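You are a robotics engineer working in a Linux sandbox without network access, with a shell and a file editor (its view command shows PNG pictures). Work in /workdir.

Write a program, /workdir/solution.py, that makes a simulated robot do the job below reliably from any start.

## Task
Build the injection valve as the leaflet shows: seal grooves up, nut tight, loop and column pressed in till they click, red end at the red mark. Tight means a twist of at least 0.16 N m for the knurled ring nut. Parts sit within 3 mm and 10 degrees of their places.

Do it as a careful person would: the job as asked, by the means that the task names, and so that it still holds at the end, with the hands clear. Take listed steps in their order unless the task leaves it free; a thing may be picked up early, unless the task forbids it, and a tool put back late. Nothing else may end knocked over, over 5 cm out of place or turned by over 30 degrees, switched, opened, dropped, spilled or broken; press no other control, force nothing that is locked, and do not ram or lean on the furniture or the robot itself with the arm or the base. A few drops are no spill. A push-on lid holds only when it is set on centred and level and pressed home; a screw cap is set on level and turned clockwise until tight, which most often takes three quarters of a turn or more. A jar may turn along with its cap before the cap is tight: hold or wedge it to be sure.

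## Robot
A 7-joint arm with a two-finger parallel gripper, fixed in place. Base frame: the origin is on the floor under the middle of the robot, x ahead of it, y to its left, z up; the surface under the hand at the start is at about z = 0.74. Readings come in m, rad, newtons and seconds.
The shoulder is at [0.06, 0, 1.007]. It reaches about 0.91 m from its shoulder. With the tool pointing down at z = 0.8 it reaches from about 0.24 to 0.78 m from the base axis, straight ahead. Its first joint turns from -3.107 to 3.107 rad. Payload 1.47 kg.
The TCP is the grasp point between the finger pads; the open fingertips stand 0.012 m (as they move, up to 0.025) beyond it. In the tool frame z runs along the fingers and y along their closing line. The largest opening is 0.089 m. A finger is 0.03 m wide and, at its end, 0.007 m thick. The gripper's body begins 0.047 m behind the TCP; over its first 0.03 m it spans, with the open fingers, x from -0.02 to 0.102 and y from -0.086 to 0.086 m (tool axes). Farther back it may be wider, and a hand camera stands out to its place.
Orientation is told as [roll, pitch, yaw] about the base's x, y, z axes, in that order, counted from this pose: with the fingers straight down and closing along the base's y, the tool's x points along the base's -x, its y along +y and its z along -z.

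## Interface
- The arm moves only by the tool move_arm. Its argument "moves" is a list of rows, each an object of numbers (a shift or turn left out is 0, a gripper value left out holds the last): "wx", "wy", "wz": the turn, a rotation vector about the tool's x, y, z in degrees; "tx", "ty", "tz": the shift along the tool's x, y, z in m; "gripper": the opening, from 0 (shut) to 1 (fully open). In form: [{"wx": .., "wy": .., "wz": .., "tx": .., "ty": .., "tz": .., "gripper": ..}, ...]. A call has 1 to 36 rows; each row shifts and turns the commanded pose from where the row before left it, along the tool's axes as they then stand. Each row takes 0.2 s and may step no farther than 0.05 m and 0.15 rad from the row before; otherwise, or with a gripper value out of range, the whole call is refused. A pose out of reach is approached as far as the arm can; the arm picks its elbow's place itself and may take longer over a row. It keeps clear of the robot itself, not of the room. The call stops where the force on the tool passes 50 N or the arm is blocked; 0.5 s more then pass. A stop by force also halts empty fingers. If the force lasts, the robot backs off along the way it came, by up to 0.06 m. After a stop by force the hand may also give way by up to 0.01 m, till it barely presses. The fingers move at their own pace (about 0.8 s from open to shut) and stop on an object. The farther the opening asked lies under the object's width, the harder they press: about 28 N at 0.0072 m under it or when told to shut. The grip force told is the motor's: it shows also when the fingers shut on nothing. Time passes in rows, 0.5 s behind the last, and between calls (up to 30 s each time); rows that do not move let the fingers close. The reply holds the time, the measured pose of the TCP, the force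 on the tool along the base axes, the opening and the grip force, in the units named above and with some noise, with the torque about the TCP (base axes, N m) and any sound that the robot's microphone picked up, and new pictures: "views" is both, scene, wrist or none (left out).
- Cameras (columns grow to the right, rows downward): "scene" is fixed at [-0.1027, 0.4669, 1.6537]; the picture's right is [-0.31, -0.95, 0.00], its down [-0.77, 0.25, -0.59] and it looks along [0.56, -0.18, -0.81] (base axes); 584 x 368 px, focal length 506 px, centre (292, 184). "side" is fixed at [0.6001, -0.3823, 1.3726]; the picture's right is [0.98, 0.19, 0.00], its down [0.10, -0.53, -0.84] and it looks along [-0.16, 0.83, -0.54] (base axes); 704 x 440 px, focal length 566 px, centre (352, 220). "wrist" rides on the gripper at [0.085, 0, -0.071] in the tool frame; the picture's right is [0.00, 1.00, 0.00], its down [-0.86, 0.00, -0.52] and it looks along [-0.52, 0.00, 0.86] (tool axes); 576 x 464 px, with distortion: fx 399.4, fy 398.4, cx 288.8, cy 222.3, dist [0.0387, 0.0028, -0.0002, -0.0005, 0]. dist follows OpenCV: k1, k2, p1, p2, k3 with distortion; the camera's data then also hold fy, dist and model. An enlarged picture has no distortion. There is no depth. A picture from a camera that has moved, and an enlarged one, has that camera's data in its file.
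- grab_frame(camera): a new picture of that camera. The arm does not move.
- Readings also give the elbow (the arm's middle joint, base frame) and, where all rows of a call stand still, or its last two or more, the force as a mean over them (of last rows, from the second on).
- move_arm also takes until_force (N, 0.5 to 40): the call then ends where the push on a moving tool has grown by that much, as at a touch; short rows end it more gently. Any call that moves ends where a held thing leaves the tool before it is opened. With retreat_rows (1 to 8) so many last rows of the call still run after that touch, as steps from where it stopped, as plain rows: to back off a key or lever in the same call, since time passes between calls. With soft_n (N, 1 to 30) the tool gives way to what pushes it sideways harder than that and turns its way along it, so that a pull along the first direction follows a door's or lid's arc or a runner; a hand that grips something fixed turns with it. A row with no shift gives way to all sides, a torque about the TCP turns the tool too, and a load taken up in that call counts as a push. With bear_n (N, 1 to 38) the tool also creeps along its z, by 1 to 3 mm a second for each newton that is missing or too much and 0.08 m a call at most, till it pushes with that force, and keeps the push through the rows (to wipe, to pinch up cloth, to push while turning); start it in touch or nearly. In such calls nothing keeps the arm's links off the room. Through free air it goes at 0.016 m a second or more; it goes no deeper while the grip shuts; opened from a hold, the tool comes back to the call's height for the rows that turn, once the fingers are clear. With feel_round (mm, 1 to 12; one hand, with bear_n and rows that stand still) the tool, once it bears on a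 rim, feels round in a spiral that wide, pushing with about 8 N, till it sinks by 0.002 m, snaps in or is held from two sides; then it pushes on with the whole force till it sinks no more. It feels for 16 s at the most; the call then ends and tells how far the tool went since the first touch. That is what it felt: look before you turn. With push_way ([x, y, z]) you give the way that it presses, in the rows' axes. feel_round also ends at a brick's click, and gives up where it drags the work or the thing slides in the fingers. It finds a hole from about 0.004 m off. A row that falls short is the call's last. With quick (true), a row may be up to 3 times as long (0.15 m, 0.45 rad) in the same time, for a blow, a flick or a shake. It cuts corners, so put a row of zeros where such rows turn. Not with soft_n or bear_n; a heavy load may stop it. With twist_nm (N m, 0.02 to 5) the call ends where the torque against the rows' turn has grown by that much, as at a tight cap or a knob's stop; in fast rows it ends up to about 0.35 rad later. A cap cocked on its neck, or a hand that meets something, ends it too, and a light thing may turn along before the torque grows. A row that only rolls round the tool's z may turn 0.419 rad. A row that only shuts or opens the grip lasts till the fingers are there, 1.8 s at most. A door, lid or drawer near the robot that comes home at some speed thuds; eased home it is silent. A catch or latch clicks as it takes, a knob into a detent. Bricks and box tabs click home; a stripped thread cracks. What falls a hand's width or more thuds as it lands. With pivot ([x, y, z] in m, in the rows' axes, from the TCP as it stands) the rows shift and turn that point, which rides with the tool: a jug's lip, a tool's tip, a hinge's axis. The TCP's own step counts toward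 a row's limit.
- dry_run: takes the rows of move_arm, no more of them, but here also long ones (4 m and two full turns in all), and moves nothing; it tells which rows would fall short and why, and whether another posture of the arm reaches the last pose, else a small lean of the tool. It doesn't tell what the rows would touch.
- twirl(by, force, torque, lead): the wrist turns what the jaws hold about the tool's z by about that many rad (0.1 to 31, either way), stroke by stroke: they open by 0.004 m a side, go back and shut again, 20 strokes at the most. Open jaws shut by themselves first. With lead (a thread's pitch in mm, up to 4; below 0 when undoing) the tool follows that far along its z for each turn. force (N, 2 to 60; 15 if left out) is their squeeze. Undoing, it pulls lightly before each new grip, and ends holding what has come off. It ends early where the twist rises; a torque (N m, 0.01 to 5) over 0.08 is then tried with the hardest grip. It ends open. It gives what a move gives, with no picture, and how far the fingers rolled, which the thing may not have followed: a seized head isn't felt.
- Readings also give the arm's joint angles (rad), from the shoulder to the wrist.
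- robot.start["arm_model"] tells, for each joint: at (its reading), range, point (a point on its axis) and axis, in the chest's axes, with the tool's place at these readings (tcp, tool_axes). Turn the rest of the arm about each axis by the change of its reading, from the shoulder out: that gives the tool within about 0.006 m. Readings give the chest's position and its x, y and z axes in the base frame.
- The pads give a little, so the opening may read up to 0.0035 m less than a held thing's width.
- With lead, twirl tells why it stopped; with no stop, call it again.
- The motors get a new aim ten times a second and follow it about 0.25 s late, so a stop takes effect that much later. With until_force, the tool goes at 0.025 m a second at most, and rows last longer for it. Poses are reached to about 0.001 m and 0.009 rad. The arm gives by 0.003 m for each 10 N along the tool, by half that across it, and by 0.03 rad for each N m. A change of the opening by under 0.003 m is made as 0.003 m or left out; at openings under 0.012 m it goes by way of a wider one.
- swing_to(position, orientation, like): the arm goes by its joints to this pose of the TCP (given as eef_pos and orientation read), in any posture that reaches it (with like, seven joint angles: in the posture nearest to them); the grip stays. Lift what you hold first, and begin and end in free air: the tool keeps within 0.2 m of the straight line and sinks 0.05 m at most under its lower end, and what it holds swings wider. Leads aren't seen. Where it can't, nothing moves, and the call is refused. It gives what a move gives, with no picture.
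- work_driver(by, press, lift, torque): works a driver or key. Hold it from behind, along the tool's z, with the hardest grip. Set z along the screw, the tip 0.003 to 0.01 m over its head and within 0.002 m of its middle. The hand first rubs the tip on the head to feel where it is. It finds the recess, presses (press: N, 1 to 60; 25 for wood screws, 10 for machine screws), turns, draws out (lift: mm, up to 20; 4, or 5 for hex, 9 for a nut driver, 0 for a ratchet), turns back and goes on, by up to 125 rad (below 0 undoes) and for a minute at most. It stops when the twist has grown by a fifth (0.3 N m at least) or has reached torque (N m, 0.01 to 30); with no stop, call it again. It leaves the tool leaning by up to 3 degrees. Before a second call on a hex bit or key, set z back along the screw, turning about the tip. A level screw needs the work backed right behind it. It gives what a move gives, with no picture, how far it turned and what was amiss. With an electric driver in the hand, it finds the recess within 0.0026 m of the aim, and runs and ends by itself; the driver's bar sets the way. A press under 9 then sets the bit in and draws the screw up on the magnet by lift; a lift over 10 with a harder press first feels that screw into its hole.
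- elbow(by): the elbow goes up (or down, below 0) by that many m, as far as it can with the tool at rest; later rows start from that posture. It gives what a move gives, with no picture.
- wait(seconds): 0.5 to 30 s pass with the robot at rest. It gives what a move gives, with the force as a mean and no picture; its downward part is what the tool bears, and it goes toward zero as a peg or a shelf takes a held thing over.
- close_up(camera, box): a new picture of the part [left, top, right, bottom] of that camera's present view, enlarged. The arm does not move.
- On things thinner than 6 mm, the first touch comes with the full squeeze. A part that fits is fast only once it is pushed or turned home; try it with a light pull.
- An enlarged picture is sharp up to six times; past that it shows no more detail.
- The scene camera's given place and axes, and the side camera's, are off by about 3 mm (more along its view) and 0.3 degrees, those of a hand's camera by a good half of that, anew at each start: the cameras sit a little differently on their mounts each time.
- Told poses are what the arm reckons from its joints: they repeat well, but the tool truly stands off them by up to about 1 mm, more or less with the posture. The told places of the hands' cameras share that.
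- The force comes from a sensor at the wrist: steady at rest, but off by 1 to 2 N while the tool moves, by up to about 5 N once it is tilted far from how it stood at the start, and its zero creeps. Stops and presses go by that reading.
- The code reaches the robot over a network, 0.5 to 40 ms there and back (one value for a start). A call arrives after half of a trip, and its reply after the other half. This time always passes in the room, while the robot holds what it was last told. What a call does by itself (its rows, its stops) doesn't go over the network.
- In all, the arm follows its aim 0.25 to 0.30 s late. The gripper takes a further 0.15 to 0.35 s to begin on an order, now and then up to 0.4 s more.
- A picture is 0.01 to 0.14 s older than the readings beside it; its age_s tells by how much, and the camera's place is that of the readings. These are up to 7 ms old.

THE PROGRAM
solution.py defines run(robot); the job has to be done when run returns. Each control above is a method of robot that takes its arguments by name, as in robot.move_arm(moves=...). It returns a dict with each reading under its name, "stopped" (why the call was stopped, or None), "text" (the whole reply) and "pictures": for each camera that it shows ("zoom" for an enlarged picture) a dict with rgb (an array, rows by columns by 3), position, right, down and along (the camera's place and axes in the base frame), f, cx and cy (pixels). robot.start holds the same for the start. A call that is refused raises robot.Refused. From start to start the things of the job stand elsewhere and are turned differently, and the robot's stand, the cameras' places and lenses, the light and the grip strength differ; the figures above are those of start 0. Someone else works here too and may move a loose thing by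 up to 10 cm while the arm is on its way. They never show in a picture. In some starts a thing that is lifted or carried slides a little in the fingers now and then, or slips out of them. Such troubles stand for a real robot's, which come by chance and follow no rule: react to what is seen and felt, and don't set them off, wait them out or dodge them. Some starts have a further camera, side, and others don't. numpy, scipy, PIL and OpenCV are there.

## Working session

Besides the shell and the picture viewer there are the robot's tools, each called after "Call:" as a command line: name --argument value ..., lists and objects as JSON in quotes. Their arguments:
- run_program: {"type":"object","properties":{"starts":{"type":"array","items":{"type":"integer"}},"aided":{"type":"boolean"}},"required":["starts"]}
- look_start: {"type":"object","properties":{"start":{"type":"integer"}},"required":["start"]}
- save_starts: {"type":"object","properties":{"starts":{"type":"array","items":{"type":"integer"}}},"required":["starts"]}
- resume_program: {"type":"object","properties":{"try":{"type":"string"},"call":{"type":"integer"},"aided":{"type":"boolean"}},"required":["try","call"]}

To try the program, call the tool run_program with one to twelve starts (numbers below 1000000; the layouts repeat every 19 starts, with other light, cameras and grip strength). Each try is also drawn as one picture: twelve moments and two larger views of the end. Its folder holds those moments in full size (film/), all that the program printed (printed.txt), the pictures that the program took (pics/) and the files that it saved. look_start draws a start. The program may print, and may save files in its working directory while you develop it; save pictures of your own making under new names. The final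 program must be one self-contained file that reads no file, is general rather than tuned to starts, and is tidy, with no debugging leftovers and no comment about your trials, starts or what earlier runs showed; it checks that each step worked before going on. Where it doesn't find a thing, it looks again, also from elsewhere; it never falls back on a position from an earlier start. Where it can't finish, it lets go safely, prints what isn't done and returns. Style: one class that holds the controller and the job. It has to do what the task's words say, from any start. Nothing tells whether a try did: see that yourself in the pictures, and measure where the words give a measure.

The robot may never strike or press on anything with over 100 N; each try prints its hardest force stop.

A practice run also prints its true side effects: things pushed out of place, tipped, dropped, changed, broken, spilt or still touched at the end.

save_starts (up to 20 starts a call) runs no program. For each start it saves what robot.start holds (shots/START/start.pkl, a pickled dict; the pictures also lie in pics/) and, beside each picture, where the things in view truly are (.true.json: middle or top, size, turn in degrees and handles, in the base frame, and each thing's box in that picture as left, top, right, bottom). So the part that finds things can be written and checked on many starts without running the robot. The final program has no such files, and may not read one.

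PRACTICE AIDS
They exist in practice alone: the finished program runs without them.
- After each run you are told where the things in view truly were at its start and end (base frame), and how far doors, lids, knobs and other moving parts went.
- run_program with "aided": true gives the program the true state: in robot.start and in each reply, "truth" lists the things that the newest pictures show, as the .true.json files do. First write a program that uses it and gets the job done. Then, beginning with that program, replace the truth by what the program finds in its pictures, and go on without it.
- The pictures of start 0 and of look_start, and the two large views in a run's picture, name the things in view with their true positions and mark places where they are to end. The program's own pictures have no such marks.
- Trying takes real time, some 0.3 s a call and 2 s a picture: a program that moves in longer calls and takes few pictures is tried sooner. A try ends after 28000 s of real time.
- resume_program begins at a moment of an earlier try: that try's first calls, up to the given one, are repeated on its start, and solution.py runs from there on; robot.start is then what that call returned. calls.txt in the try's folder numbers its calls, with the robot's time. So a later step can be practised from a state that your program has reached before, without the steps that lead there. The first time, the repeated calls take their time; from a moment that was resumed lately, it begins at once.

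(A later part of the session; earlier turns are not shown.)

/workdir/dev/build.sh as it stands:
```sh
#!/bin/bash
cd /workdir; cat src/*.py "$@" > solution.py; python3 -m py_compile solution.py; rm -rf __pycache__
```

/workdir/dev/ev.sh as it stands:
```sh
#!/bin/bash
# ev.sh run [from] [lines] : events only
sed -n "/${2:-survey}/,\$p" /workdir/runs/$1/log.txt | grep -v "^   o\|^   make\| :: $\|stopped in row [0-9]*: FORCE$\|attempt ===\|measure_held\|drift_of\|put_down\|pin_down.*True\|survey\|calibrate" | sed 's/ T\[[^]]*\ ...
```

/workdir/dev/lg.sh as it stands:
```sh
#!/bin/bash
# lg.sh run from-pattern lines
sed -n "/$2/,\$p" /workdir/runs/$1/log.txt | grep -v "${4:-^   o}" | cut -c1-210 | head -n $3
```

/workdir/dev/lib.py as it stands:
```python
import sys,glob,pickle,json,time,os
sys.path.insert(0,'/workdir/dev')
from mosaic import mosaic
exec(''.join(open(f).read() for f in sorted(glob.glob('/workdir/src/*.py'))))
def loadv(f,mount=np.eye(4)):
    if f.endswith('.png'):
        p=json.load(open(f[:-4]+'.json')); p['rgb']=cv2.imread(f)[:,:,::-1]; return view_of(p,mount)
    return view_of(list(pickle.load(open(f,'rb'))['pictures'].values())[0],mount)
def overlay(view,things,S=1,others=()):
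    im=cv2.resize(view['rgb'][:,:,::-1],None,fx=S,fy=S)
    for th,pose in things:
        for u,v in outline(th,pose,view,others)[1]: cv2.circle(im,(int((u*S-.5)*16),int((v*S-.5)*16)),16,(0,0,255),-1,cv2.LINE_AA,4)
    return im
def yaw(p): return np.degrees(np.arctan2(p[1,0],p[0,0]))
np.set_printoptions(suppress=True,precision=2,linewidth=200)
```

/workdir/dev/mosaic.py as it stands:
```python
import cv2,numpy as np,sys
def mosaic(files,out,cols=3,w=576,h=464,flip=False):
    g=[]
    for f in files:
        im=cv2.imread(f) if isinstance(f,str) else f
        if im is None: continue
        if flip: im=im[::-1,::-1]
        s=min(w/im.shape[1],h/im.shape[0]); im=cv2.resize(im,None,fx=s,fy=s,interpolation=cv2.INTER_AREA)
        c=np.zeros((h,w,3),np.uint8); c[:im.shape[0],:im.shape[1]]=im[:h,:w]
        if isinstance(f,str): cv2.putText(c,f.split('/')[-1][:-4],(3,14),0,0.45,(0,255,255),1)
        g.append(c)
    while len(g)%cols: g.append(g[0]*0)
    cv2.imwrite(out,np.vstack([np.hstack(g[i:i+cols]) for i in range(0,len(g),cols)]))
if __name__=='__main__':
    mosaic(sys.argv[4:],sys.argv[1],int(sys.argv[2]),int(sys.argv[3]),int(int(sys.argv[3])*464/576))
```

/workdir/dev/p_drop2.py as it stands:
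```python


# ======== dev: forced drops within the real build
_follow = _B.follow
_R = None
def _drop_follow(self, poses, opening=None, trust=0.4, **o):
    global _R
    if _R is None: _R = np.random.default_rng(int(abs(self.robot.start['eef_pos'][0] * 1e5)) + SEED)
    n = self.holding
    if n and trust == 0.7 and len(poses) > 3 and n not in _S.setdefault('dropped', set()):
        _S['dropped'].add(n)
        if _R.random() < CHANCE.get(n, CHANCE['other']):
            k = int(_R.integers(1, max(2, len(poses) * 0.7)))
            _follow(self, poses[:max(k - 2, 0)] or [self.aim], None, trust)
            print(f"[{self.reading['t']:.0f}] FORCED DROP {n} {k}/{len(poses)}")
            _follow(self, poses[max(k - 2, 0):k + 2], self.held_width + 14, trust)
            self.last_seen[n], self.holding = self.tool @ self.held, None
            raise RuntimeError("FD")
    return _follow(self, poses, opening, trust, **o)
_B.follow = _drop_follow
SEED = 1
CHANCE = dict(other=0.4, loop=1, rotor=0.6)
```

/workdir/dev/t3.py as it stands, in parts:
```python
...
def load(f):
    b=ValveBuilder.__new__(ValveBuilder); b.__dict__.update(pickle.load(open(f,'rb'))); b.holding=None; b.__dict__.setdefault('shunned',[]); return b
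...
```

Call:
run_program --starts '[0,10,18,13]' --aided true

```text
start 0: the program ran to its end; ended at 448 s after 249 calls; force stops 0; side effects: none; picture: runs/030_start0/film.png
truly, at the start (base frame, m): thrust bearing middle [0.411, 0.308, 0.744], turned 45.0 degrees; rotor shaft middle [0.521, 0.471, 0.759], turned -120.0 degrees; rotor seal middle [0.303, 0.606, 0.744], turned 69.0 degrees; stator ring middle [0.353, 0.367, 0.753], turned 87.0 degrees; stator middle [0.299, 0.425, 0.751], turned -48.0 degrees; waste vial middle [0.616, 0.475, 0.764], turned -150.0 degrees; knurled ring nut middle [0.501, 0.158, 0.765], turned -86.0 degrees; sample loop middle [0.472, 0.606, 0.788], turned -22.0 degrees; trap column middle [0.638, 0.266, 0.747], turned 54.0 degrees; yellow stopcock middle [0.644, 0.197, 0.775], turned -45.0 degrees; blue stopcock middle [0.675, 0.166, 0.775], turned -45.0 degrees; blue sorbent cartridge middle [0.678, 0.231, 0.777], turned -45.0 degrees
truly, at the end (base frame, m): thrust bearing middle [0.393, 0.47, 0.817], turned 45.0 degrees; rotor shaft middle [0.393, 0.471, 0.818], turned -45.0 degrees; rotor seal middle [0.393, 0.471, 0.835], turned 135.0 degrees; stator ring middle [0.393, 0.47, 0.826], turned 135.0 degrees; stator middle [0.393, 0.47, 0.85], turned -45.0 degrees; waste vial middle [0.481, 0.417, 0.809], turned -142.0 degrees; knurled ring nut middle [0.393, 0.47, 0.826], turned -55.0 degrees; sample loop middle [0.393, 0.47, 0.885], turned -45.0 degrees; trap column middle [0.439, 0.387, 0.797], turned -45.0 degrees; valve parts stand middle [0.448, 0.616, 0.752], turned -22.0 degrees; valve leaflet middle [0.738, 0.642, 0.873], turned -31.0 degrees
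The valve is built.

start 10: the program ran to its end; ended at 695 s after 406 calls; force stops 0; side effects: none; picture: runs/030_start10/film.png
truly, at the start (base frame, m): thrust bearing middle [0.603, -0.061, 0.744], turned -65.0 degrees; rotor shaft middle [0.738, 0.115, 0.759], turned -162.0 degrees; rotor seal middle [0.413, 0.239, 0.744], turned 150.0 degrees; stator ring middle [0.815, 0.321, 0.753], turned -18.0 degrees; stator middle [0.683, -0.153, 0.751], turned -88.0 degrees; waste vial middle [0.686, 0.161, 0.764], turned 25.0 degrees; knurled ring nut middle [0.48, -0.143, 0.765], turned 95.0 degrees; sample loop middle [0.638, 0.243, 0.788], turned -111.0 degrees; trap column middle [0.485, -0.02, 0.747], turned 112.0 degrees; blue stopcock middle [0.544, -0.26, 0.775], turned -90.0 degrees; red stopcock middle [0.544, -0.304, 0.775], turned -90.0 degrees; yellow stopcock middle [0.544, -0.216, 0.775], turned -90.0 degrees; yellow sorbent cartridge middle [0.593, -0.26, 0.777], turned -90.0 degrees; red sorbent cartridge middle [0.593, -0.304, 0.777], turned -90.0 degrees; blue sorbent cartridge middle [0.593, -0.216, 0.777], turned -90.0 degrees; red fraction tube middle [0.637, -0.26, 0.789], turned -90.0 degrees
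truly, at the end (base frame, m): thrust bearing middle [0.56, 0.155, 0.817], turned -43.0 degrees; rotor shaft middle [0.56, 0.155, 0.818], turned -89.0 degrees; rotor seal middle [0.56, 0.155, 0.835], turned 91.0 degrees; stator ring middle [0.56, 0.155, 0.826], turned -90.0 degrees; stator middle [0.56, 0.155, 0.85], turned -90.0 degrees; waste vial middle [0.584, 0.055, 0.809], turned 6.0 degrees; knurled ring nut middle [0.56, 0.155, 0.827], turned 148.0 degrees; sample loop middle [0.56, 0.155, 0.885], turned -90.0 degrees; trap column middle [0.534, 0.063, 0.797], turned -90.0 degrees; valve parts stand middle [0.647, 0.266, 0.752], turned -111.0 degrees; valve leaflet middle [0.913, 0.056, 0.873], turned -92.0 degrees
install rotor: it slipped out of the fingers | install ring: it slipped out of the fingers | install ring: it slipped out of the fingers | install stator: it slipped out of the fingers | The valve is built.

start 18: the program ran to its end; ended at 493 s after 283 calls; force stops 0; side effects: none; picture: runs/030_start18/film.png
truly, at the start (base frame, m): thrust bearing middle [0.427, 0.103, 0.744], turned -113.0 degrees; rotor shaft middle [0.382, 0.181, 0.759], turned -99.0 degrees; rotor seal middle [0.449, 0.381, 0.744], turned 145.0 degrees; stator ring middle [0.537, 0.437, 0.753], turned 137.0 degrees; stator middle [0.641, 0.152, 0.751], turned -99.0 degrees; waste vial middle [0.698, 0.034, 0.764], turned 1.0 degrees; knurled ring nut middle [0.483, 0.004, 0.765], turned -134.0 degrees; sample loop middle [0.631, 0.342, 0.788], turned -79.0 degrees; trap column middle [0.58, -0.021, 0.747], turned -103.0 degrees; yellow stopcock middle [0.494, -0.116, 0.775], turned -90.0 degrees; blue sorbent cartridge middle [0.543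, -0.116, 0.777], turned -90.0 degrees; blue stopcock middle [0.494, -0.16, 0.775], turned -90.0 degrees; yellow sorbent cartridge middle [0.543, -0.16, 0.777], turned -90.0 degrees; blue fraction tube middle [0.587, -0.116, 0.789], turned -90.0 degrees; red stopcock middle [0.494, -0.204, 0.775], turned -90.0 degrees; red fraction tube middle [0.587, -0.16, 0.789], turned -90.0 degrees
truly, at the end (base frame, m): thrust bearing middle [0.51, 0.255, 0.817], turned -99.0 degrees; rotor shaft middle [0.51, 0.255, 0.818], turned -91.0 degrees; rotor seal middle [0.51, 0.255, 0.835], turned 89.0 degrees; stator ring middle [0.51, 0.255, 0.826], turned 90.0 degrees; stator middle [0.51, 0.255, 0.85], turned -91.0 degrees; waste vial middle [0.534, 0.155, 0.809], turned 35.0 degrees; knurled ring nut middle [0.51, 0.255, 0.827], turned -103.0 degrees; sample loop middle [0.51, 0.255, 0.885], turned -91.0 degrees; trap column middle [0.484, 0.163, 0.797], turned -90.0 degrees; valve parts stand middle [0.626, 0.366, 0.752], turned -79.0 degrees; valve leaflet middle [0.894, 0.167, 0.873], turned -83.0 degrees
install seal: it slipped out of the fingers | install stator: it slipped out of the fingers | The valve is built.

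start 13: the program ran to its end; ended at 635 s after 372 calls; force stops 0; side effects: none; picture: runs/030_start13/film.png
truly, at the start (base frame, m): thrust bearing middle [0.493, 0.594, 0.744], turned 138.0 degrees; rotor shaft middle [0.554, 0.52, 0.759], turned 163.0 degrees; rotor seal middle [0.291, 0.548, 0.744], turned -11.0 degrees; stator ring middle [0.37, 0.332, 0.753], turned -21.0 degrees; stator middle [0.483, 0.285, 0.751], turned 47.0 degrees; waste vial middle [0.596, 0.34, 0.764], turned -101.0 degrees; knurled ring nut middle [0.526, 0.216, 0.765], turned -147.0 degrees; sample loop middle [0.426, 0.57, 0.788], turned -33.0 degrees; trap column middle [0.548, 0.352, 0.747], turned 40.0 degrees; valve parts stand middle [0.405, 0.583, 0.752], turned -33.0 degrees
truly, at the end (base frame, m): thrust bearing middle [0.392, 0.471, 0.817], turned 121.0 degrees; rotor shaft middle [0.392, 0.47, 0.818], turned 135.0 degrees; rotor seal middle [0.392, 0.47, 0.835], turned -46.0 degrees; stator ring middle [0.393, 0.47, 0.826], turned -45.0 degrees; stator middle [0.393, 0.47, 0.85], turned 135.0 degrees; waste vial middle [0.48, 0.417, 0.809], turned -85.0 degrees; knurled ring nut middle [0.393, 0.47, 0.827], turned -130.0 degrees; sample loop middle [0.393, 0.47, 0.885], turned -45.0 degrees; trap column middle [0.439, 0.387, 0.797], turned -45.0 degrees; valve parts stand middle [0.405, 0.583, 0.752], turned -33.0 degrees; valve leaflet middle [0.668, 0.681, 0.873], turned -58.0 degrees
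install ring: it slipped out of the fingers | The valve is built.
```

```bash
cd /workdir && cp solution.py /tmp/sol_030.py; dev/ev.sh 030_start0 survey 50; echo; dev/ev.sh 030_start10 survey 70 | grep -v "inspect"
```

```text
[76] grip bearing direct tilt 0>0
[102] inspect bearing [0.77 0.05 0. ] ERR[ 0.3 -1.4 -0.2] true y45.0 t0
[102 cpu2] grip rotor direct tilt -0>0
[130] inspect rotor [0.21 0.14 0.01] ERR[ 0.3 -0.6 -0.6] true y-45.0 t0
[130 cpu1] grip seal direct tilt 0>0
[156] inspect seal [0.51 0.14 0.01] ERR[ 0.3 -1.2 -0.1] true y135.0 t0
[156] grip ring direct tilt 0>0
[186] inspect ring [0.27 0.36 0.01] ERR[ 0.3 -0.5 0.1] true y135.0 t0
[186] grip stator direct tilt -0>0
[208] inspect stator [0.24 0.54 0.01] ERR[ 1.1 -0.8 0.3] true y-45.0 t0
[208] grip nut direct tilt 0>0
[246] inspect nut [0.26 5.42 0.01] ERR[ 0.1 -0.3 0.2] true y-56.0 t0
[293] F[ 0.6 0.2 -0.1] w69.0 tool [393.2 470. 851.3] y-102.8 t0.7 :: fingers rolled: 12.008 | strokes: 5
[330] F[ 0.3 -0.1 0. ] w68.6 tool [393.2 469.6 849.4] y-71.3 t0.8 :: fingers rolled: 5.899 | strokes: 4 | stopped: the twist at the wrist ro
[334] F[1.8 0.8 0. ] w55.4 tool [393.1 469.6 849.5] y-73.7 t0.5 :: stopped in row 4: the torque grew by the amount asked
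[336] inspect nut [ 0.21 -0.2 0. ] ERR[ 0.1 -0.8 0.6] true y-55.0 t0
[336] grip loop direct tilt 8>8
[362] inspect loop [0.41 1.11 0.01] ERR[ 0.6 -0.9 -0.4] true y-45.0 t0
[372] F[-0.4 1.9 18.3] w0.0 tool [391.7 468.6 939.2] y44.9 t1.4 :: heard: snap
[377] inspect loop [ 0.73 -0.05 0.01] ERR[ 0.1 -1.3 -0.5] true y-45.0 t0
[377] press_home {'loop'} F[ 0.5 -0.3 0. ] w44.9 tool [394.4 469.6 979. ] y44.9 t0.2
[377 cpu2] grip column direct tilt -0>-0
[404] inspect column [ 0.47 -0.38 0. ] ERR[ 0.1 -1. -0.6] true y-45.0 t17
[415] F[-0.3 -1.6 21.4] w0.0 tool [439.4 385.7 824.7] y-44.9 t1.1 :: heard: snap
[419] inspect column [ 0.16 -0.53 0. ] ERR[ 0.4 -1.2 -0.8] true y-45.0 t16
[419] press_home {'loop', 'column'} F[0.4 0.2 0. ] w44.9 tool [440.3 386.6 866.2] y-44.9 t0.2
[419] grip vial direct tilt 8>8
[444] inspect vial [ 0.4 -0.51 0. ] ERR[-0.1 -1.3 -0.4] true y-142.0 t0
[444] inspect loop lost
[447] inspect loop [0.55 0.44 0.02] ERR[ 0.2 -0.9 -0. ] true y-45.0 t0
[447] inspect column [0.38 0.31 0.01] ERR[ 0.1 -1.2 0.1] true y-45.0 t16
[447] inspect vial [ 0.44 -0.07 0.01] ERR[-0. -1.3 -0. ] true y-142.0 t0
The valve is built.

[73] grip bearing direct tilt 0>0
[99 cpu1] grip rotor direct tilt -0>0
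[121] pin_down rotor 0.38 ERR[0.7 1.3 3.3] true y104.0 t58
[124] pin_down rotor 0.19 ERR[-284.9 -49.4 2.2] true y104.0 t58
[139] pin_down rotor 0.62 ERR[ 1. 1.2 -0.6] true y104.0 t58
[141] pin_down rotor 0.35 ERR[153.2 165. 23.7] true y104.0 t58
[141 cpu16] search rotor [757.2 50.4 740.7] y104.0 t58.2 up0.5 ERR[ 1. 1.2 -0.6] true y104.0 t58
[141 cpu6] grip rotor DETOUR [584.9 -85.8 740. ] y150.6 t0.0 tilt -19>49
[188] pin_down rotor 0.70 ERR[ 1.4 -0.1 -0.9] true y150.0 t0
[188 cpu9] search rotor [584.4 -86.1 739.6] y150.3 t0.0 up1.0 ERR[ 1.4 -0.1 -0.9] true y150.0 t0
[188 cpu2] grip rotor direct tilt -0>0
install rotor: it slipped out of the fingers
[214] pin_down rotor 0.59 ERR[ 1.6 -0. -1. ] true y-70.0 t156
[214 cpu1] search rotor [664.6 78.3 773.9] y-134.7 t24.1 up-0.9 ERR[ 1.6 -0. -1. ] true y-70.0 t156
[214 cpu5] grip rotor DETOUR [584.9 -85.8 754.5] y138.0 t90.0 tilt -9>58
[226 cpu5] grip rotor DETOUR [584.9 -85.8 754.5] y138.0 t90.0 tilt -8>58
[272] pin_down rotor 0.49 ERR[ 1.5 -0.1 -0.9] true y138.0 t90
[272 cpu5] search rotor [582. -83.4 754.1] y-42.4 t90.0 up-0.0 ERR[ 1.5 -0.1 -0.9] true y138.0 t90
[272 cpu2] grip rotor direct tilt 32>-58
[305] grip seal direct tilt 0>0
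[341 cpu1] grip ring direct tilt 32>32
install ring: it slipped out of the fingers
[363] pin_down ring 0.93 ERR[ 1.2 -0.3 0.5] true y-39.0 t0
[363] search ring [752.2 275.7 740.5] y140.9 t0.0 up1.0 ERR[ 1.2 -0.3 0.5] true y-39.0 t0
[363] grip ring direct tilt 8>8
install ring: it slipped out of the fingers
[383] pin_down ring 0.71 ERR[ 1.2 0.5 -0.5] true y-43.0 t0
[383] search ring [731.2 299.5 739.5] y136.8 t0.0 up1.0 ERR[ 1.2 0.5 -0.5] true y-43.0 t0
[383] grip ring direct tilt 8>8
[417] grip stator direct tilt 0>0
install stator: it slipped out of the fingers
[438] pin_down stator 0.86 ERR[1.1 0.5 0.8] true y-24.0 t0
[438] search stator [647.1 34.5 740.8] y-24.0 t0.0 up1.0 ERR[1.1 0.5 0.8] true y-24.0 t0
[438] grip stator direct tilt 0>-0
[461] grip nut direct tilt 0>0
[542] F[-0.6 -0.1 0.1] w69.9 tool [559.7 154.9 851.4] y-114.3 t0.4 :: fingers rolled: 12.008 | strokes: 5
[579] F[-0.6 -0.1 0.1] w69.9 tool [560.1 155.1 849.3] y-94.2 t0.2 :: fingers rolled: 6.475 | strokes: 4 | stopped: the twist at the wrist ro
[582] F[0.6 0.6 0.3] w55.3 tool [560.1 155.1 849.4] y-95.0 t0.2 :: stopped in row 3: the torque grew by the amount asked
[584] grip loop direct tilt 0>0
[616] F[-0.1 -0.5 15.6] w0.0 tool [560.4 155.4 939.9] y30.2 t0.8 :: heard: snap
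[619] press_home {'loop'} F[-0.8 -0.3 -0.6] w45.2 tool [560.4 155.2 978.4] y30.2 t0.1
[619] grip column direct tilt -8>-8
[660] F[-4.9 -1.8 24.5] w0.0 tool [534.8 63. 825.2] y-90.1 t0.7 :: heard: snap
[664] press_home {'column', 'loop'} F[-0.5 0. -0.2] w45.2 tool [536.2 64.2 865.3] y-90.1 t0.2
[664] grip vial direct tilt 0>0
The valve is built.
```

View /workdir/runs/030_start0/film.png

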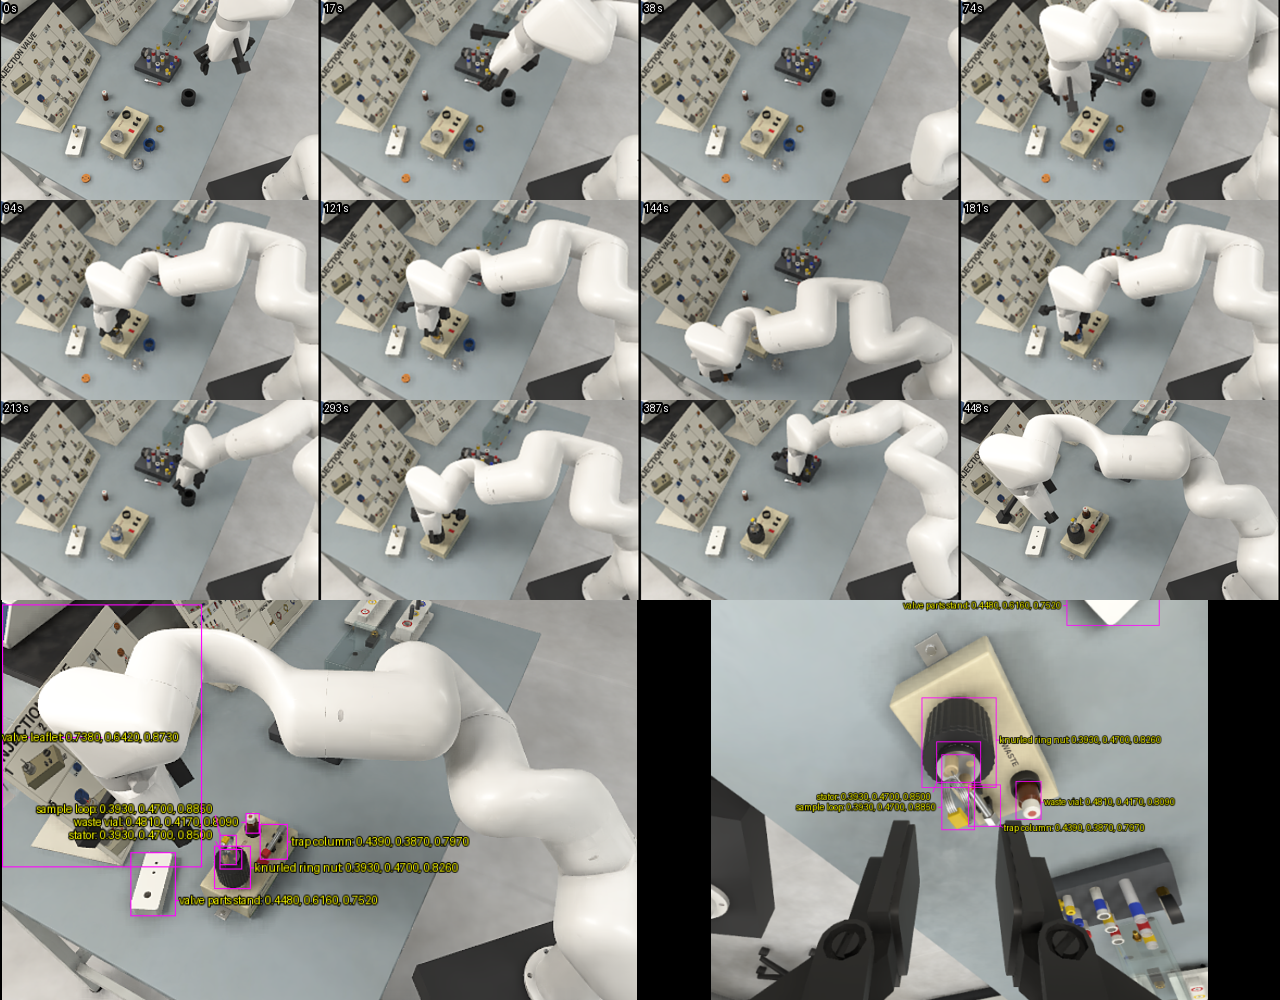

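```bash
cd /workdir && dev/build.sh dev/hooks.py dev/p_drop2.py
```

```text
(no output)
```

Call:
run_program --starts '[0,5,7,11,14]' --aided true

```text
start 0: the program ran to its end; ended at 678 s after 384 calls; force stops 0; side effects: none; picture: runs/031_start0/film.png
truly, at the start (base frame, m): thrust bearing middle [0.411, 0.308, 0.744], turned 45.0 degrees; rotor shaft middle [0.521, 0.471, 0.759], turned -120.0 degrees; rotor seal middle [0.303, 0.606, 0.744], turned 69.0 degrees; stator ring middle [0.353, 0.367, 0.753], turned 87.0 degrees; stator middle [0.299, 0.425, 0.751], turned -48.0 degrees; waste vial middle [0.616, 0.475, 0.764], turned -150.0 degrees; knurled ring nut middle [0.501, 0.158, 0.765], turned -86.0 degrees; sample loop middle [0.472, 0.606, 0.788], turned -22.0 degrees; trap column middle [0.638, 0.266, 0.747], turned 54.0 degrees; yellow stopcock middle [0.644, 0.197, 0.775], turned -45.0 degrees; blue stopcock middle [0.675, 0.166, 0.775], turned -45.0 degrees; blue sorbent cartridge middle [0.678, 0.231, 0.777], turned -45.0 degrees
truly, at the end (base frame, m): thrust bearing middle [0.393, 0.47, 0.817], turned 41.0 degrees; rotor shaft middle [0.392, 0.47, 0.818], turned -45.0 degrees; rotor seal middle [0.392, 0.471, 0.835], turned 135.0 degrees; stator ring middle [0.392, 0.47, 0.826], turned 135.0 degrees; stator middle [0.393, 0.47, 0.85], turned -45.0 degrees; waste vial middle [0.48, 0.417, 0.809], turned -151.0 degrees; knurled ring nut middle [0.393, 0.47, 0.827], turned -55.0 degrees; sample loop middle [0.393, 0.47, 0.885], turned 134.0 degrees; trap column middle [0.439, 0.387, 0.797], turned -45.0 degrees; valve parts stand middle [0.448, 0.616, 0.752], turned -22.0 degrees; valve leaflet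 middle [0.738, 0.642, 0.873], turned -31.0 degrees
install bearing: it slipped out of the fingers | install rotor: FD | install seal: FD | install seal: it slipped out of the fingers | install loop: FD | The valve is built.

start 5: the program ran to its end; ended at 2827 s after 1128 calls; force stops 0; side effects: none; picture: runs/031_start5/film.png
truly, at the start (base frame, m): thrust bearing middle [0.571, 0.24, 0.744], turned 80.0 degrees; rotor shaft middle [0.523, 0.517, 0.759], turned 149.0 degrees; rotor seal middle [0.18, 0.376, 0.744], turned -40.0 degrees; stator ring middle [0.3, 0.437, 0.753], turned 164.0 degrees; stator middle [0.655, 0.247, 0.751], turned -108.0 degrees; waste vial middle [0.627, 0.428, 0.764], turned -54.0 degrees; knurled ring nut middle [0.499, 0.13, 0.765], turned 133.0 degrees; sample loop middle [0.438, 0.569, 0.788], turned -63.0 degrees; trap column middle [0.57, 0.428, 0.747], turned 135.0 degrees
truly, at the end (base frame, m): thrust bearing middle [0.428, 0.435, 0.817], turned 94.0 degrees; rotor shaft middle [0.428, 0.435, 0.818], turned 135.0 degrees; rotor seal middle [0.428, 0.435, 0.835], turned -45.0 degrees; stator ring middle [0.428, 0.435, 0.826], turned 135.0 degrees; stator middle [0.428, 0.435, 0.85], turned -45.0 degrees; waste vial middle [0.627, 0.428, 0.764], turned -54.0 degrees; knurled ring nut middle [0.428, 0.435, 0.827], turned 169.0 degrees; sample loop middle [0.428, 0.435, 0.885], turned -46.0 degrees; trap column middle [0.489, 0.377, 0.794], turned 62.0 degrees; yellow stopcock middle [0.679, 0.161, 0.775], turned -45.0 degrees; blue sorbent cartridge middle [0.714, 0.196, 0.777], turned -45.0 degrees; blue fraction tube middle [0.745, 0.227, 0.789], turned -45.0 degrees; blue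 stopcock middle [0.71, 0.13, 0.775], turned -45.0 degrees; yellow sorbent cartridge middle [0.745, 0.165, 0.777], turned -45.0 degrees; valve parts stand middle [0.426, 0.591, 0.752], turned -63.0 degrees; valve leaflet middle [0.715, 0.559, 0.873], turned -52.0 degrees
install ring: FD | install nut: FD | install loop: FD | install column: FD | install column: it could not be brought into a fit position | install column: it could not be brought into a fit position | install column: it could not be brought into a fit position | install column: it could not be brought into a fit position | install column: it could not be brought into a fit position | install column: it could not be brought into a fit position | Not fitted: trap column, waste vial

start 7: the program ran to its end; ended at 550 s after 303 calls; force stops 0; side effects: none; picture: runs/031_start7/film.png
truly, at the start (base frame, m): thrust bearing middle [0.165, 0.41, 0.744], turned 1.0 degrees; rotor shaft middle [0.416, 0.573, 0.759], turned -28.0 degrees; rotor seal middle [0.228, 0.398, 0.744], turned 128.0 degrees; stator ring middle [0.468, 0.528, 0.753], turned 39.0 degrees; stator middle [0.286, 0.42, 0.751], turned 142.0 degrees; waste vial middle [0.547, 0.597, 0.764], turned -102.0 degrees; knurled ring nut middle [0.469, 0.336, 0.765], turned -60.0 degrees; sample loop middle [0.376, 0.653, 0.788], turned -24.0 degrees; trap column middle [0.535, 0.469, 0.747], turned 124.0 degrees; valve parts stand middle [0.353, 0.664, 0.752], turned -24.0 degrees
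truly, at the end (base frame, m): thrust bearing middle [0.357, 0.506, 0.817], turned -30.0 degrees; rotor shaft middle [0.357, 0.506, 0.818], turned -46.0 degrees; rotor seal middle [0.357, 0.506, 0.835], turned 134.0 degrees; stator ring middle [0.357, 0.506, 0.826], turned -45.0 degrees; stator middle [0.357, 0.506, 0.85], turned 134.0 degrees; waste vial middle [0.445, 0.452, 0.809], turned -115.0 degrees; knurled ring nut middle [0.357, 0.506, 0.827], turned -9.0 degrees; sample loop middle [0.357, 0.506, 0.885], turned -46.0 degrees; trap column middle [0.404, 0.422, 0.797], turned -45.0 degrees; valve parts stand middle [0.353, 0.664, 0.752], turned -24.0 degrees; blue sorbent cartridge middle [0.643, 0.266, 0.777], turned -45.0 degrees; blue fraction tube middle [0.674, 0.298, 0.789], turned -45.0 degrees; yellow stopcock middle [0.609, 0.232, 0.775], turned -45.0 degrees; yellow sorbent cartridge middle [0.674, 0.235, 0.777], turned -45.0 degrees; red fraction tube middle [0.705, 0.266, 0.789], turned -45.0 degrees; blue stopcock middle [0.64, 0.201, 0.775], turned -45.0 degrees
install loop: FD | install column: FD | The valve is built.

start 11: the program ran to its end; ended at 272 s after 194 calls; force stops 0; side effects: none; picture: runs/031_start11/film.png
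truly, at the start (base frame, m): thrust bearing middle [0.451, 0.272, 0.744], turned 88.0 degrees; rotor shaft middle [0.725, 0.309, 0.759], turned 16.0 degrees; rotor seal middle [0.372, 0.049, 0.744], turned 25.0 degrees; stator ring middle [0.357, 0.179, 0.753], turned 11.0 degrees; stator middle [0.547, 0.055, 0.751], turned -45.0 degrees; waste vial middle [0.538, 0.388, 0.764], turned -63.0 degrees; knurled ring nut middle [0.74, 0.053, 0.765], turned 31.0 degrees; sample loop middle [0.386, 0.248, 0.788], turned -3.0 degrees; trap column middle [0.606, 0.292, 0.747], turned 82.0 degrees; valve parts stand middle [0.362, 0.25, 0.752], turned -3.0 degrees
truly, at the end (base frame, m): thrust bearing middle [0.495, 0.16, 0.817], turned 116.0 degrees; rotor shaft middle [0.63, 0.376, 0.752], turned -158.0 degrees; rotor seal middle [0.372, 0.049, 0.744], turned 25.0 degrees; stator ring middle [0.357, 0.179, 0.753], turned 11.0 degrees; stator middle [0.547, 0.055, 0.751], turned -45.0 degrees; waste vial middle [0.535, 0.409, 0.764], turned -16.0 degrees; knurled ring nut middle [0.74, 0.053, 0.765], turned 31.0 degrees; sample loop middle [0.386, 0.248, 0.788], turned -3.0 degrees; trap column middle [0.606, 0.292, 0.747], turned 82.0 degrees; valve parts stand middle [0.362, 0.25, 0.752], turned -3.0 degrees; valve leaflet middle [0.534, 0.544, 0.873], turned -5.0 degrees
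truly, parts that move: centrifuge speed dial turns from 0 (shut) to 140 (open) degrees: 0 at the start, 0 to 0 on the way, 0 at the end
install bearing: FD | install rotor: FD | install rotor: the arm was held up on its way | free_hand : the arm was held up on its way | install rotor: it sits badly in the fingers | free_hand : the arm was held up on its way | install rotor: it sits badly in the fingers | free_hand : the arm was held up on its way | install rotor: it sits badly in the fingers | free_hand : the arm was held up on its way | install rotor: it sits badly in the fingers | free_hand : the arm was held up on its way | install rotor: it sits badly in the fingers | free_hand : the arm was held up on its way | Not fitted: rotor shaft, rotor seal, stator ring, stator, ring nut, sample loop, trap column, waste vial

start 14: the program ran to its end; ended at 537 s after 305 calls; force stops 0; side effects: none; picture: runs/031_start14/film.png
truly, at the start (base frame, m): thrust bearing middle [0.292, 0.649, 0.744], turned -21.0 degrees; rotor shaft middle [0.209, 0.425, 0.759], turned 49.0 degrees; rotor seal middle [0.209, 0.514, 0.744], turned 38.0 degrees; stator ring middle [0.267, 0.398, 0.753], turned 67.0 degrees; stator middle [0.458, 0.606, 0.751], turned 53.0 degrees; waste vial middle [0.592, 0.385, 0.764], turned 124.0 degrees; knurled ring nut middle [0.44, 0.254, 0.765], turned -97.0 degrees; sample loop middle [0.492, 0.679, 0.788], turned -68.0 degrees; trap column middle [0.519, 0.376, 0.747], turned -13.0 degrees
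truly, at the end (base frame, m): thrust bearing middle [0.322, 0.541, 0.817], turned -22.0 degrees; rotor shaft middle [0.322, 0.541, 0.818], turned -45.0 degrees; rotor seal middle [0.322, 0.541, 0.835], turned -45.0 degrees; stator ring middle [0.322, 0.541, 0.826], turned 135.0 degrees; stator middle [0.322, 0.541, 0.85], turned 134.0 degrees; waste vial middle [0.41, 0.487, 0.809], turned 149.0 degrees; knurled ring nut middle [0.322, 0.541, 0.827], turned -45.0 degrees; sample loop middle [0.322, 0.541, 0.885], turned 134.0 degrees; trap column middle [0.369, 0.457, 0.797], turned -44.0 degrees; valve parts stand middle [0.483, 0.702, 0.752], turned -68.0 degrees
install loop: FD | The valve is built.
```

```bash
cd /workdir && dev/ev.sh 031_start5 "FORCED DROP column" 24; echo; dev/lg.sh 031_start11 "FORCED DROP rotor" 48
```

```text
[539] FORCED DROP column 16/29
install column: FD
[549] pin_down column 0.00 ERR[-1. -2. -5.] true y64.0 t120
[557] pin_down column 0.82 ERR[ 1.1 0.4 -0.3] true y64.0 t120
[557 cpu5] search column [491.1 378.4 795.7] y154.4 t82.9 up-0.1 ERR[ 1.1 0.4 -0.3] true y64.0 t120
[557 cpu16] grip column NONE
[589 cpu2] shove column [484.9 358.5 887. ] y-179.8 t0.3
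[601] pin_down column 0.73 ERR[ 1.8 0.9 -0.6] true y62.0 t120
[601 cpu2] search column [489.8 377.9 793.4] y151.8 t87.6 up-0.0 ERR[ 1.8 0.9 -0.6] true y62.0 t120
[601 cpu17] grip column NONE
[637 cpu3] shove column [458.2 310.4 885.7] y-179.9 t0.3
[649] pin_down column 0.51 ERR[1.2 1.4 1.2] true y62.0 t120
[649 cpu3] search column [490.2 378.4 795.2] y152.7 t79.6 up-0.2 ERR[1.2 1.4 1.2] true y62.0 t120
[649 cpu16] grip column NONE
[683 cpu1] shove column [476.4 347.1 887.9] y179.8 t0.1
[695] pin_down column 0.00 ERR[ 0.1 -2.8 -15.4] true y62.0 t120
[700] pin_down column 0.73 ERR[ 1.2 0.6 -1.4] true y62.0 t120
[700 cpu3] search column [490.2 377.6 792.6] y152.0 t87.4 up-0.0 ERR[ 1.2 0.6 -1.4] true y62.0 t120
[700 cpu17] grip column NONE
[735 cpu3] shove column [459.4 310.4 885.3] y180.0 t0.2
[748] pin_down column 0.00 ERR[ -7. -14.5 8.3] true y62.0 t120
[756] pin_down column 0.72 ERR[ 1. 0.4 -1.7] true y62.0 t120
[756 cpu5] search column [490. 377.4 792.3] y151.9 t87.3 up-0.0 ERR[ 1. 0.4 -1.7] true y62.0 t120
[756 cpu17] grip column NONE

[146] FORCED DROP rotor 8/18
[147]  F[ 0.  -0.2 -0.2] T[0.04, 0.0, 0.0] w42.8 part [122.7  78.6 130.8] y-171.3 t0.1 :: heard: thud
install rotor: FD
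[147 cpu4] attempt === ('rotor',) False
[160] pin_down rotor 0.54 ERR[-2.1  1.3 -0.1] true y68.0 t90
[160 cpu7] search rotor [732.7 253.1 754.9] y68.4 t90.0 up-0.0 ERR[-2.1  1.3 -0.1] true y68.0 t90
[160] choose_grip rotor DETOUR [475.2 319.1 754.5] y-75.4 t90.0 tilt -16>-16 open 39 held [26.  -0.  13.6] y115.7 t74.0
[176]  F[ 0.   0.1 -1. ] T[-0.02, -0.01, -0.02] w28.4 part [239.9  90.9  24. ] y67.8 t90.0 :: 
[180]  F[-0.1 -0.4 -0.4] T[0.05, -0.04, -0.01] w28.4 part [-18.3 159.   57.6] y-75.9 t89.9 :: 
[182]  F[-0.4 -0.1 -0.6] T[0.02, -0.06, 0.0] w28.4 part [-18.8 158.5  34.1] y-75.8 t89.9 :: 
[182] measure_held held [26.5 -0.5 14. ] y106.8 t74.2 ERR[-0.5  1.  -0.7] true y-76.0 t90
[184]  F[-0.2 -0.1 -1.1] T[-0.01, -0.01, -0.01] w28.4 part [-18.6 158.8  48.9] y-30.1 t90.0 :: 
[186]  F[ 0.1  0.4 -1. ] T[-0.06, 0.03, 0.0] w28.4 part [-19.  158.   33.8] y-29.8 t89.9 :: 
[186] measure_held held [26.6  0.2 14.2] y107.0 t74.2 ERR[0.4 0.6 0.1] true y-30.0 t90
[187]  F[ 0.   0.1 -0.8] T[-0.01, 0.0, 0.0] w28.4 part [-18.6 158.3  19.5] y-29.8 t89.9 :: 
[190]  F[-0.1  0.2 -0.1] T[-0.02, -0.04, 0.01] w28.4 part [-19.1 158.1  13.2] y-29.4 t89.9 :: stopped in row 10: FORCE
[192] put_down put down
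[212] pin_down rotor 0.51 ERR[-1.7  0.7  0.6] true y-30.0 t90
[212 cpu10] search rotor [473.4 318.8 754.6] y-29.3 t90.0 up0.0 ERR[-1.7  0.7  0.6] true y-30.0 t90
[212 cpu3] choose_grip rotor DETOUR [475.2 319.1 740. ] y138.5 t0.0 tilt -32>58 open 39 held [-10.9  -0.   35.3] y-128.1 t58.0
[231]  F[-0.2 -0.4 -1.1] T[0.06, -0.04, -0.01] w28.4 part [-19.1 158.3  23.5] y-29.7 t90.0 :: 
[237]  F[ 0.1  0.  -1. ] T[-0.01, -0.02, 0.0] w28.4 part [-16.  144.5  82.6] y-164.3 t50.7 :: out of reach, approached as far as the arm can: row 25 (row 25: joint 5, 7 at its end (1 is at the shoulder); short 
[239]  F[ 0.1  0.1 -1.1] T[-0.01, -0.03, -0.02] w28.4 part [-16.  144.7 107. ] y-164.3 t50.7 :: 
install rotor: the arm was held up on its way
[239 cpu23] attempt === ('rotor',) False
[240]  F[ 0.2 -0.1 -1.1] T[0.0, -0.03, 0.0] w28.4 part [-15.6 145.4 122.2] y-164.3 t50.7 :: 
[242]  F[ 0.4  0.  -1. ] T[-0.01, 0.01, 0.0] w28.4 part [-15.2 144.6 118.8] y-167.1 t48.5 :: out of reach, approached as far as the arm can: row 2 (row 2: joint 5, 7 at its end (1 is at the shoulder); short by 
[244]  F[-0.1  0.3 -1. ] T[-0.03, -0.03, -0.03] w28.4 part [-15.7 144.7 144.3] y-167.1 t48.5 :: 
free_hand : the arm was held up on its way
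install rotor: it sits badly in the fingers
[244] attempt === ('rotor',) False
[245]  F[ 0.2 -0.2 -1.3] T[0.01, -0.04, 0.01] w28.4 part [-15.8 144.8 159. ] y-167.1 t48.5 :: 
[246]  F[ 0.1  0.  -1.1] T[-0.01, -0.03, 0.0] w28.4 part [-15.2 144.  154.2] y-169.7 t47.0 :: out of reach, approached as far as the arm can: row 2 (row 2: joint 5, 7 at its end (1 is at the shoulder); short by
[248]  F[ 0.2  0.2 -1.1] T[-0.03, -0.03, -0.02] w28.4 part [-15.2 144.  179.4] y-169.7 t46.9 :: 
free_hand : the arm was held up on its way
install rotor: it sits badly in the fingers
[248] attempt === ('rotor',) False
[249]  F[ 0.1  0.2 -1.2] T[-0.03, -0.04, -0.03] w28.4 part [-15.3 144.  194.8] y-169.7 t46.9 :: 
[250]  F[ 0.2  0.2 -1.1] T[-0.03, -0.03, -0.02] w28.4 part [-14.8 143.3 188.7] y-171.7 t45.3 :: out of reach, approached as far as the arm can: row 2 (row 2: joint 5, 7 at its end (1 is at the shoulder); short 
[252]  F[ 0.1  0.  -1.3] T[-0.01, -0.05, -0.01] w28.4 part [-15.1 144.4 214.4] y-171.7 t45.3 :: 
free_hand : the arm was held up on its way
install rotor: it sits badly in the fingers
[252] attempt === ('rotor',) False
[253]  F[ 0.2  0.  -1.2] T[-0.01, -0.02, -0.01] w28.4 part [-14.9 143.4 228.9] y-171.7 t45.3 :: 
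[254]  F[ 0.2  0.  -0.9] T[-0.01, 0.01, 0.0] w28.4 part [-15.3 143.7 222.4] y-173.8 t43.6 :: out of reach, approached as far as the arm can: row 2 (row 2: joint 5, 7 at its end (1 is at the shoulder); short by 
[256]  F[ 0.1 -0.1 -1. ] T[0.01, -0.02, -0.01] w28.4 part [-14.8 144.3 247.1] y-173.7 t43.6 :: 
free_hand : the arm was held up on its way
install rotor: it sits badly in the fingers
```

```bash
cd /workdir && cat dev/t3.py | head -40; ls runs/031_start5/o*column* | head -12; dev/lg.sh 031_start5 "FORCED DROP column" 400 | grep -A12 "^.557 cpu16" | cut -c1-170; python3 -c "
import pickle,numpy as np
s=pickle.load(open('runs/031_start11/state_239.pkl','rb')); print(s['arm']['range']); print(s['reading']['joint angles'])"
```

```text
from lib import *
def load(f):
    b=ValveBuilder.__new__(ValveBuilder); b.__dict__.update(pickle.load(open(f,'rb'))); b.holding=None; b.__dict__.setdefault('shunned',[]); return b
tl=lambda p:round(np.degrees(np.arccos(np.clip(-p[2,2],-1,1)))*np.sign(p[2,0]))
def chain(b,name,log):
    for step in range(5):
        g=b.choose_grip(name)
        if g is None: log.append('NONE'); return False
        goal=g['goal']
        log.append(f"{'D' if not g['detour'] else 't%d:'%(180-abs(tl(goal)))}{tl(b.places[name]@inverse(g['held']))}>{tl(goal@inverse(g['held']))}")
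        if not g['detour']: return True
        up=abs(goal[2,2]) if name in REVERSIBLE else goal[2,2]
        if up>0.5: goal=shift(*goal[:2,3],740)@turn(z=rng.uniform(0,6.3) if name!='rotor' else np.radians(yaw(goal)))
        elif name=='seal': goal=swivel(goal,np.cross(UP,goal[:3,2])*goal[2,2],goal[:3,3])
        b.places[name]=goal
    log.append('LOOP'); return False
rng=np.random.default_rng(0)
if __name__=='__main__':
  for name in sys.argv[1:]:
    for tilt in list(PARTS[name]['tilts'])+[PI]*(name=='seal'):
        if tilt==0: continue
        out=[];t=time.time()
        for k in range(5):
            b=load(sorted(glob.glob('runs/016_start0/state_*'),key=os.path.getmtime)[2])
            for n in PARTS:
                if n==name: break
                b.places[n]=b.places['base']@PARTS[n]['seat']
            xy=[(330,220),(480,250),(590,390),(300,600),(560,120)][k]
            b.places[name]=shift(*xy,740)@turn(z=rng.uniform(0,6.3))@resting(name,(tilt,0))@turn(z=rng.uniform(0,6.3)*(name!='loop'))
            log=[]; chain(b,name,log); out.append(' '.join(log))
        print(name,round(tilt,2),' | '.join(out),round(time.time()-t),'s',flush=True)
runs/031_start5/o005_column.jpg
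runs/031_start5/o006_column.jpg
runs/031_start5/o010_column.jpg
runs/031_start5/o011_column.jpg
runs/031_start5/o1000_column.jpg
runs/031_start5/o1001_column.jpg
runs/031_start5/o1002_column.jpg
runs/031_start5/o1003_column.jpg
runs/031_start5/o136_column.jpg
runs/031_start5/o137_column.jpg
runs/031_start5/o138_column.jpg
runs/031_start5/o139_column.jpg
[557 cpu16] choose_grip column NONE
[580]  F[0.  0.1 0.2] T[-0.01, 0.01, 0.0] w0.0 tool [514.  386.4 854.8] y179.8 t0.2 :: 
[582]  F[ 0.1 -0.2  0. ] T[0.03, 0.02, 0.0] w0.0 tool [513.7 386.8 831.7] y179.7 t0.3 :: 
[583]  F[0.1 0.3 0.4] T[-0.04, 0.03, 0.0] w0.0 tool [514.1 386.8 826.5] y-179.8 t0.3 :: 
[587]  F[0.7 0.7 2.4] T[0.04, 0.0, 0.0] w0.0 tool [482.2 355.5 826.8] y-179.8 t0.4 :: 
[589]  F[ 0.2 -0.5  0.2] T[0.07, 0.05, -0.01] w0.0 tool [484.9 358.5 887. ] y-179.8 t0.3 :: 
[589 cpu2] shove column [484.9 358.5 887. ] y-179.8 t0.3
[591]  F[ 0.  -0.2 -0.1] T[0.02, 0.03, 0.0] w0.0 tool [485.3 358.6 970. ] y-179.8 t0.3 :: 
[601] pin_down column 0.73 ERR[ 1.8  0.9 -0.6] true y62.0 t120
[601 cpu2] search column [489.8 377.9 793.4] y151.8 t87.6 up-0.0 ERR[ 1.8  0.9 -0.6] true y62.0 t120
[601 cpu17] choose_grip column NONE
[628]  F[0.  0.1 0.4] T[-0.03, 0.02, -0.01] w0.0 tool [477.  353.8 840.2] y179.7 t0.4 :: 
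[629]  F[-0.2 -0.2  0.3] T[0.02, -0.02, 0.0] w0.0 tool [475.9 352.5 832.1] y179.6 t0.2 :: 
[[-3.05433  3.05433]
 [-2.02458  2.05949]
 [-3.05433  3.05433]
 [-0.05236  3.15905]
 [-3.05433  3.05433]
 [-1.65806  3.10669]
 [-3.05433  3.05433]]
[1.969, 0.635, -1.169, 2.07, 3.011, -0.25, 3.063]
```

```bash
cd /workdir && grep -B8 "^.557.*pin_down column 0.82" runs/031_start5/log.txt | grep "^   o" | tail -2; ls runs/031_start5/pics | wc -l; python3 dev/mosaic.py /tmp/m.png 2 560 $(grep -B30 "^.557.*pin_down column 0.82" runs/031_start5/log.txt | grep "^   o" | tail -1 | awk '{print "runs/031_start5/"$1"_column.jpg"}') runs/031_start5/o1003_column.jpg
```

```text
   o161 column 0.82 n214 [491.1 378.4 795.7] y154.4 t82.9 d[ 0.1  0.3 -0. ]
   o162 column 0.49 n128 [491.1 378.4 795.5] y157.6 t90.0 d[ 0.   0.  -0.1]
986
```

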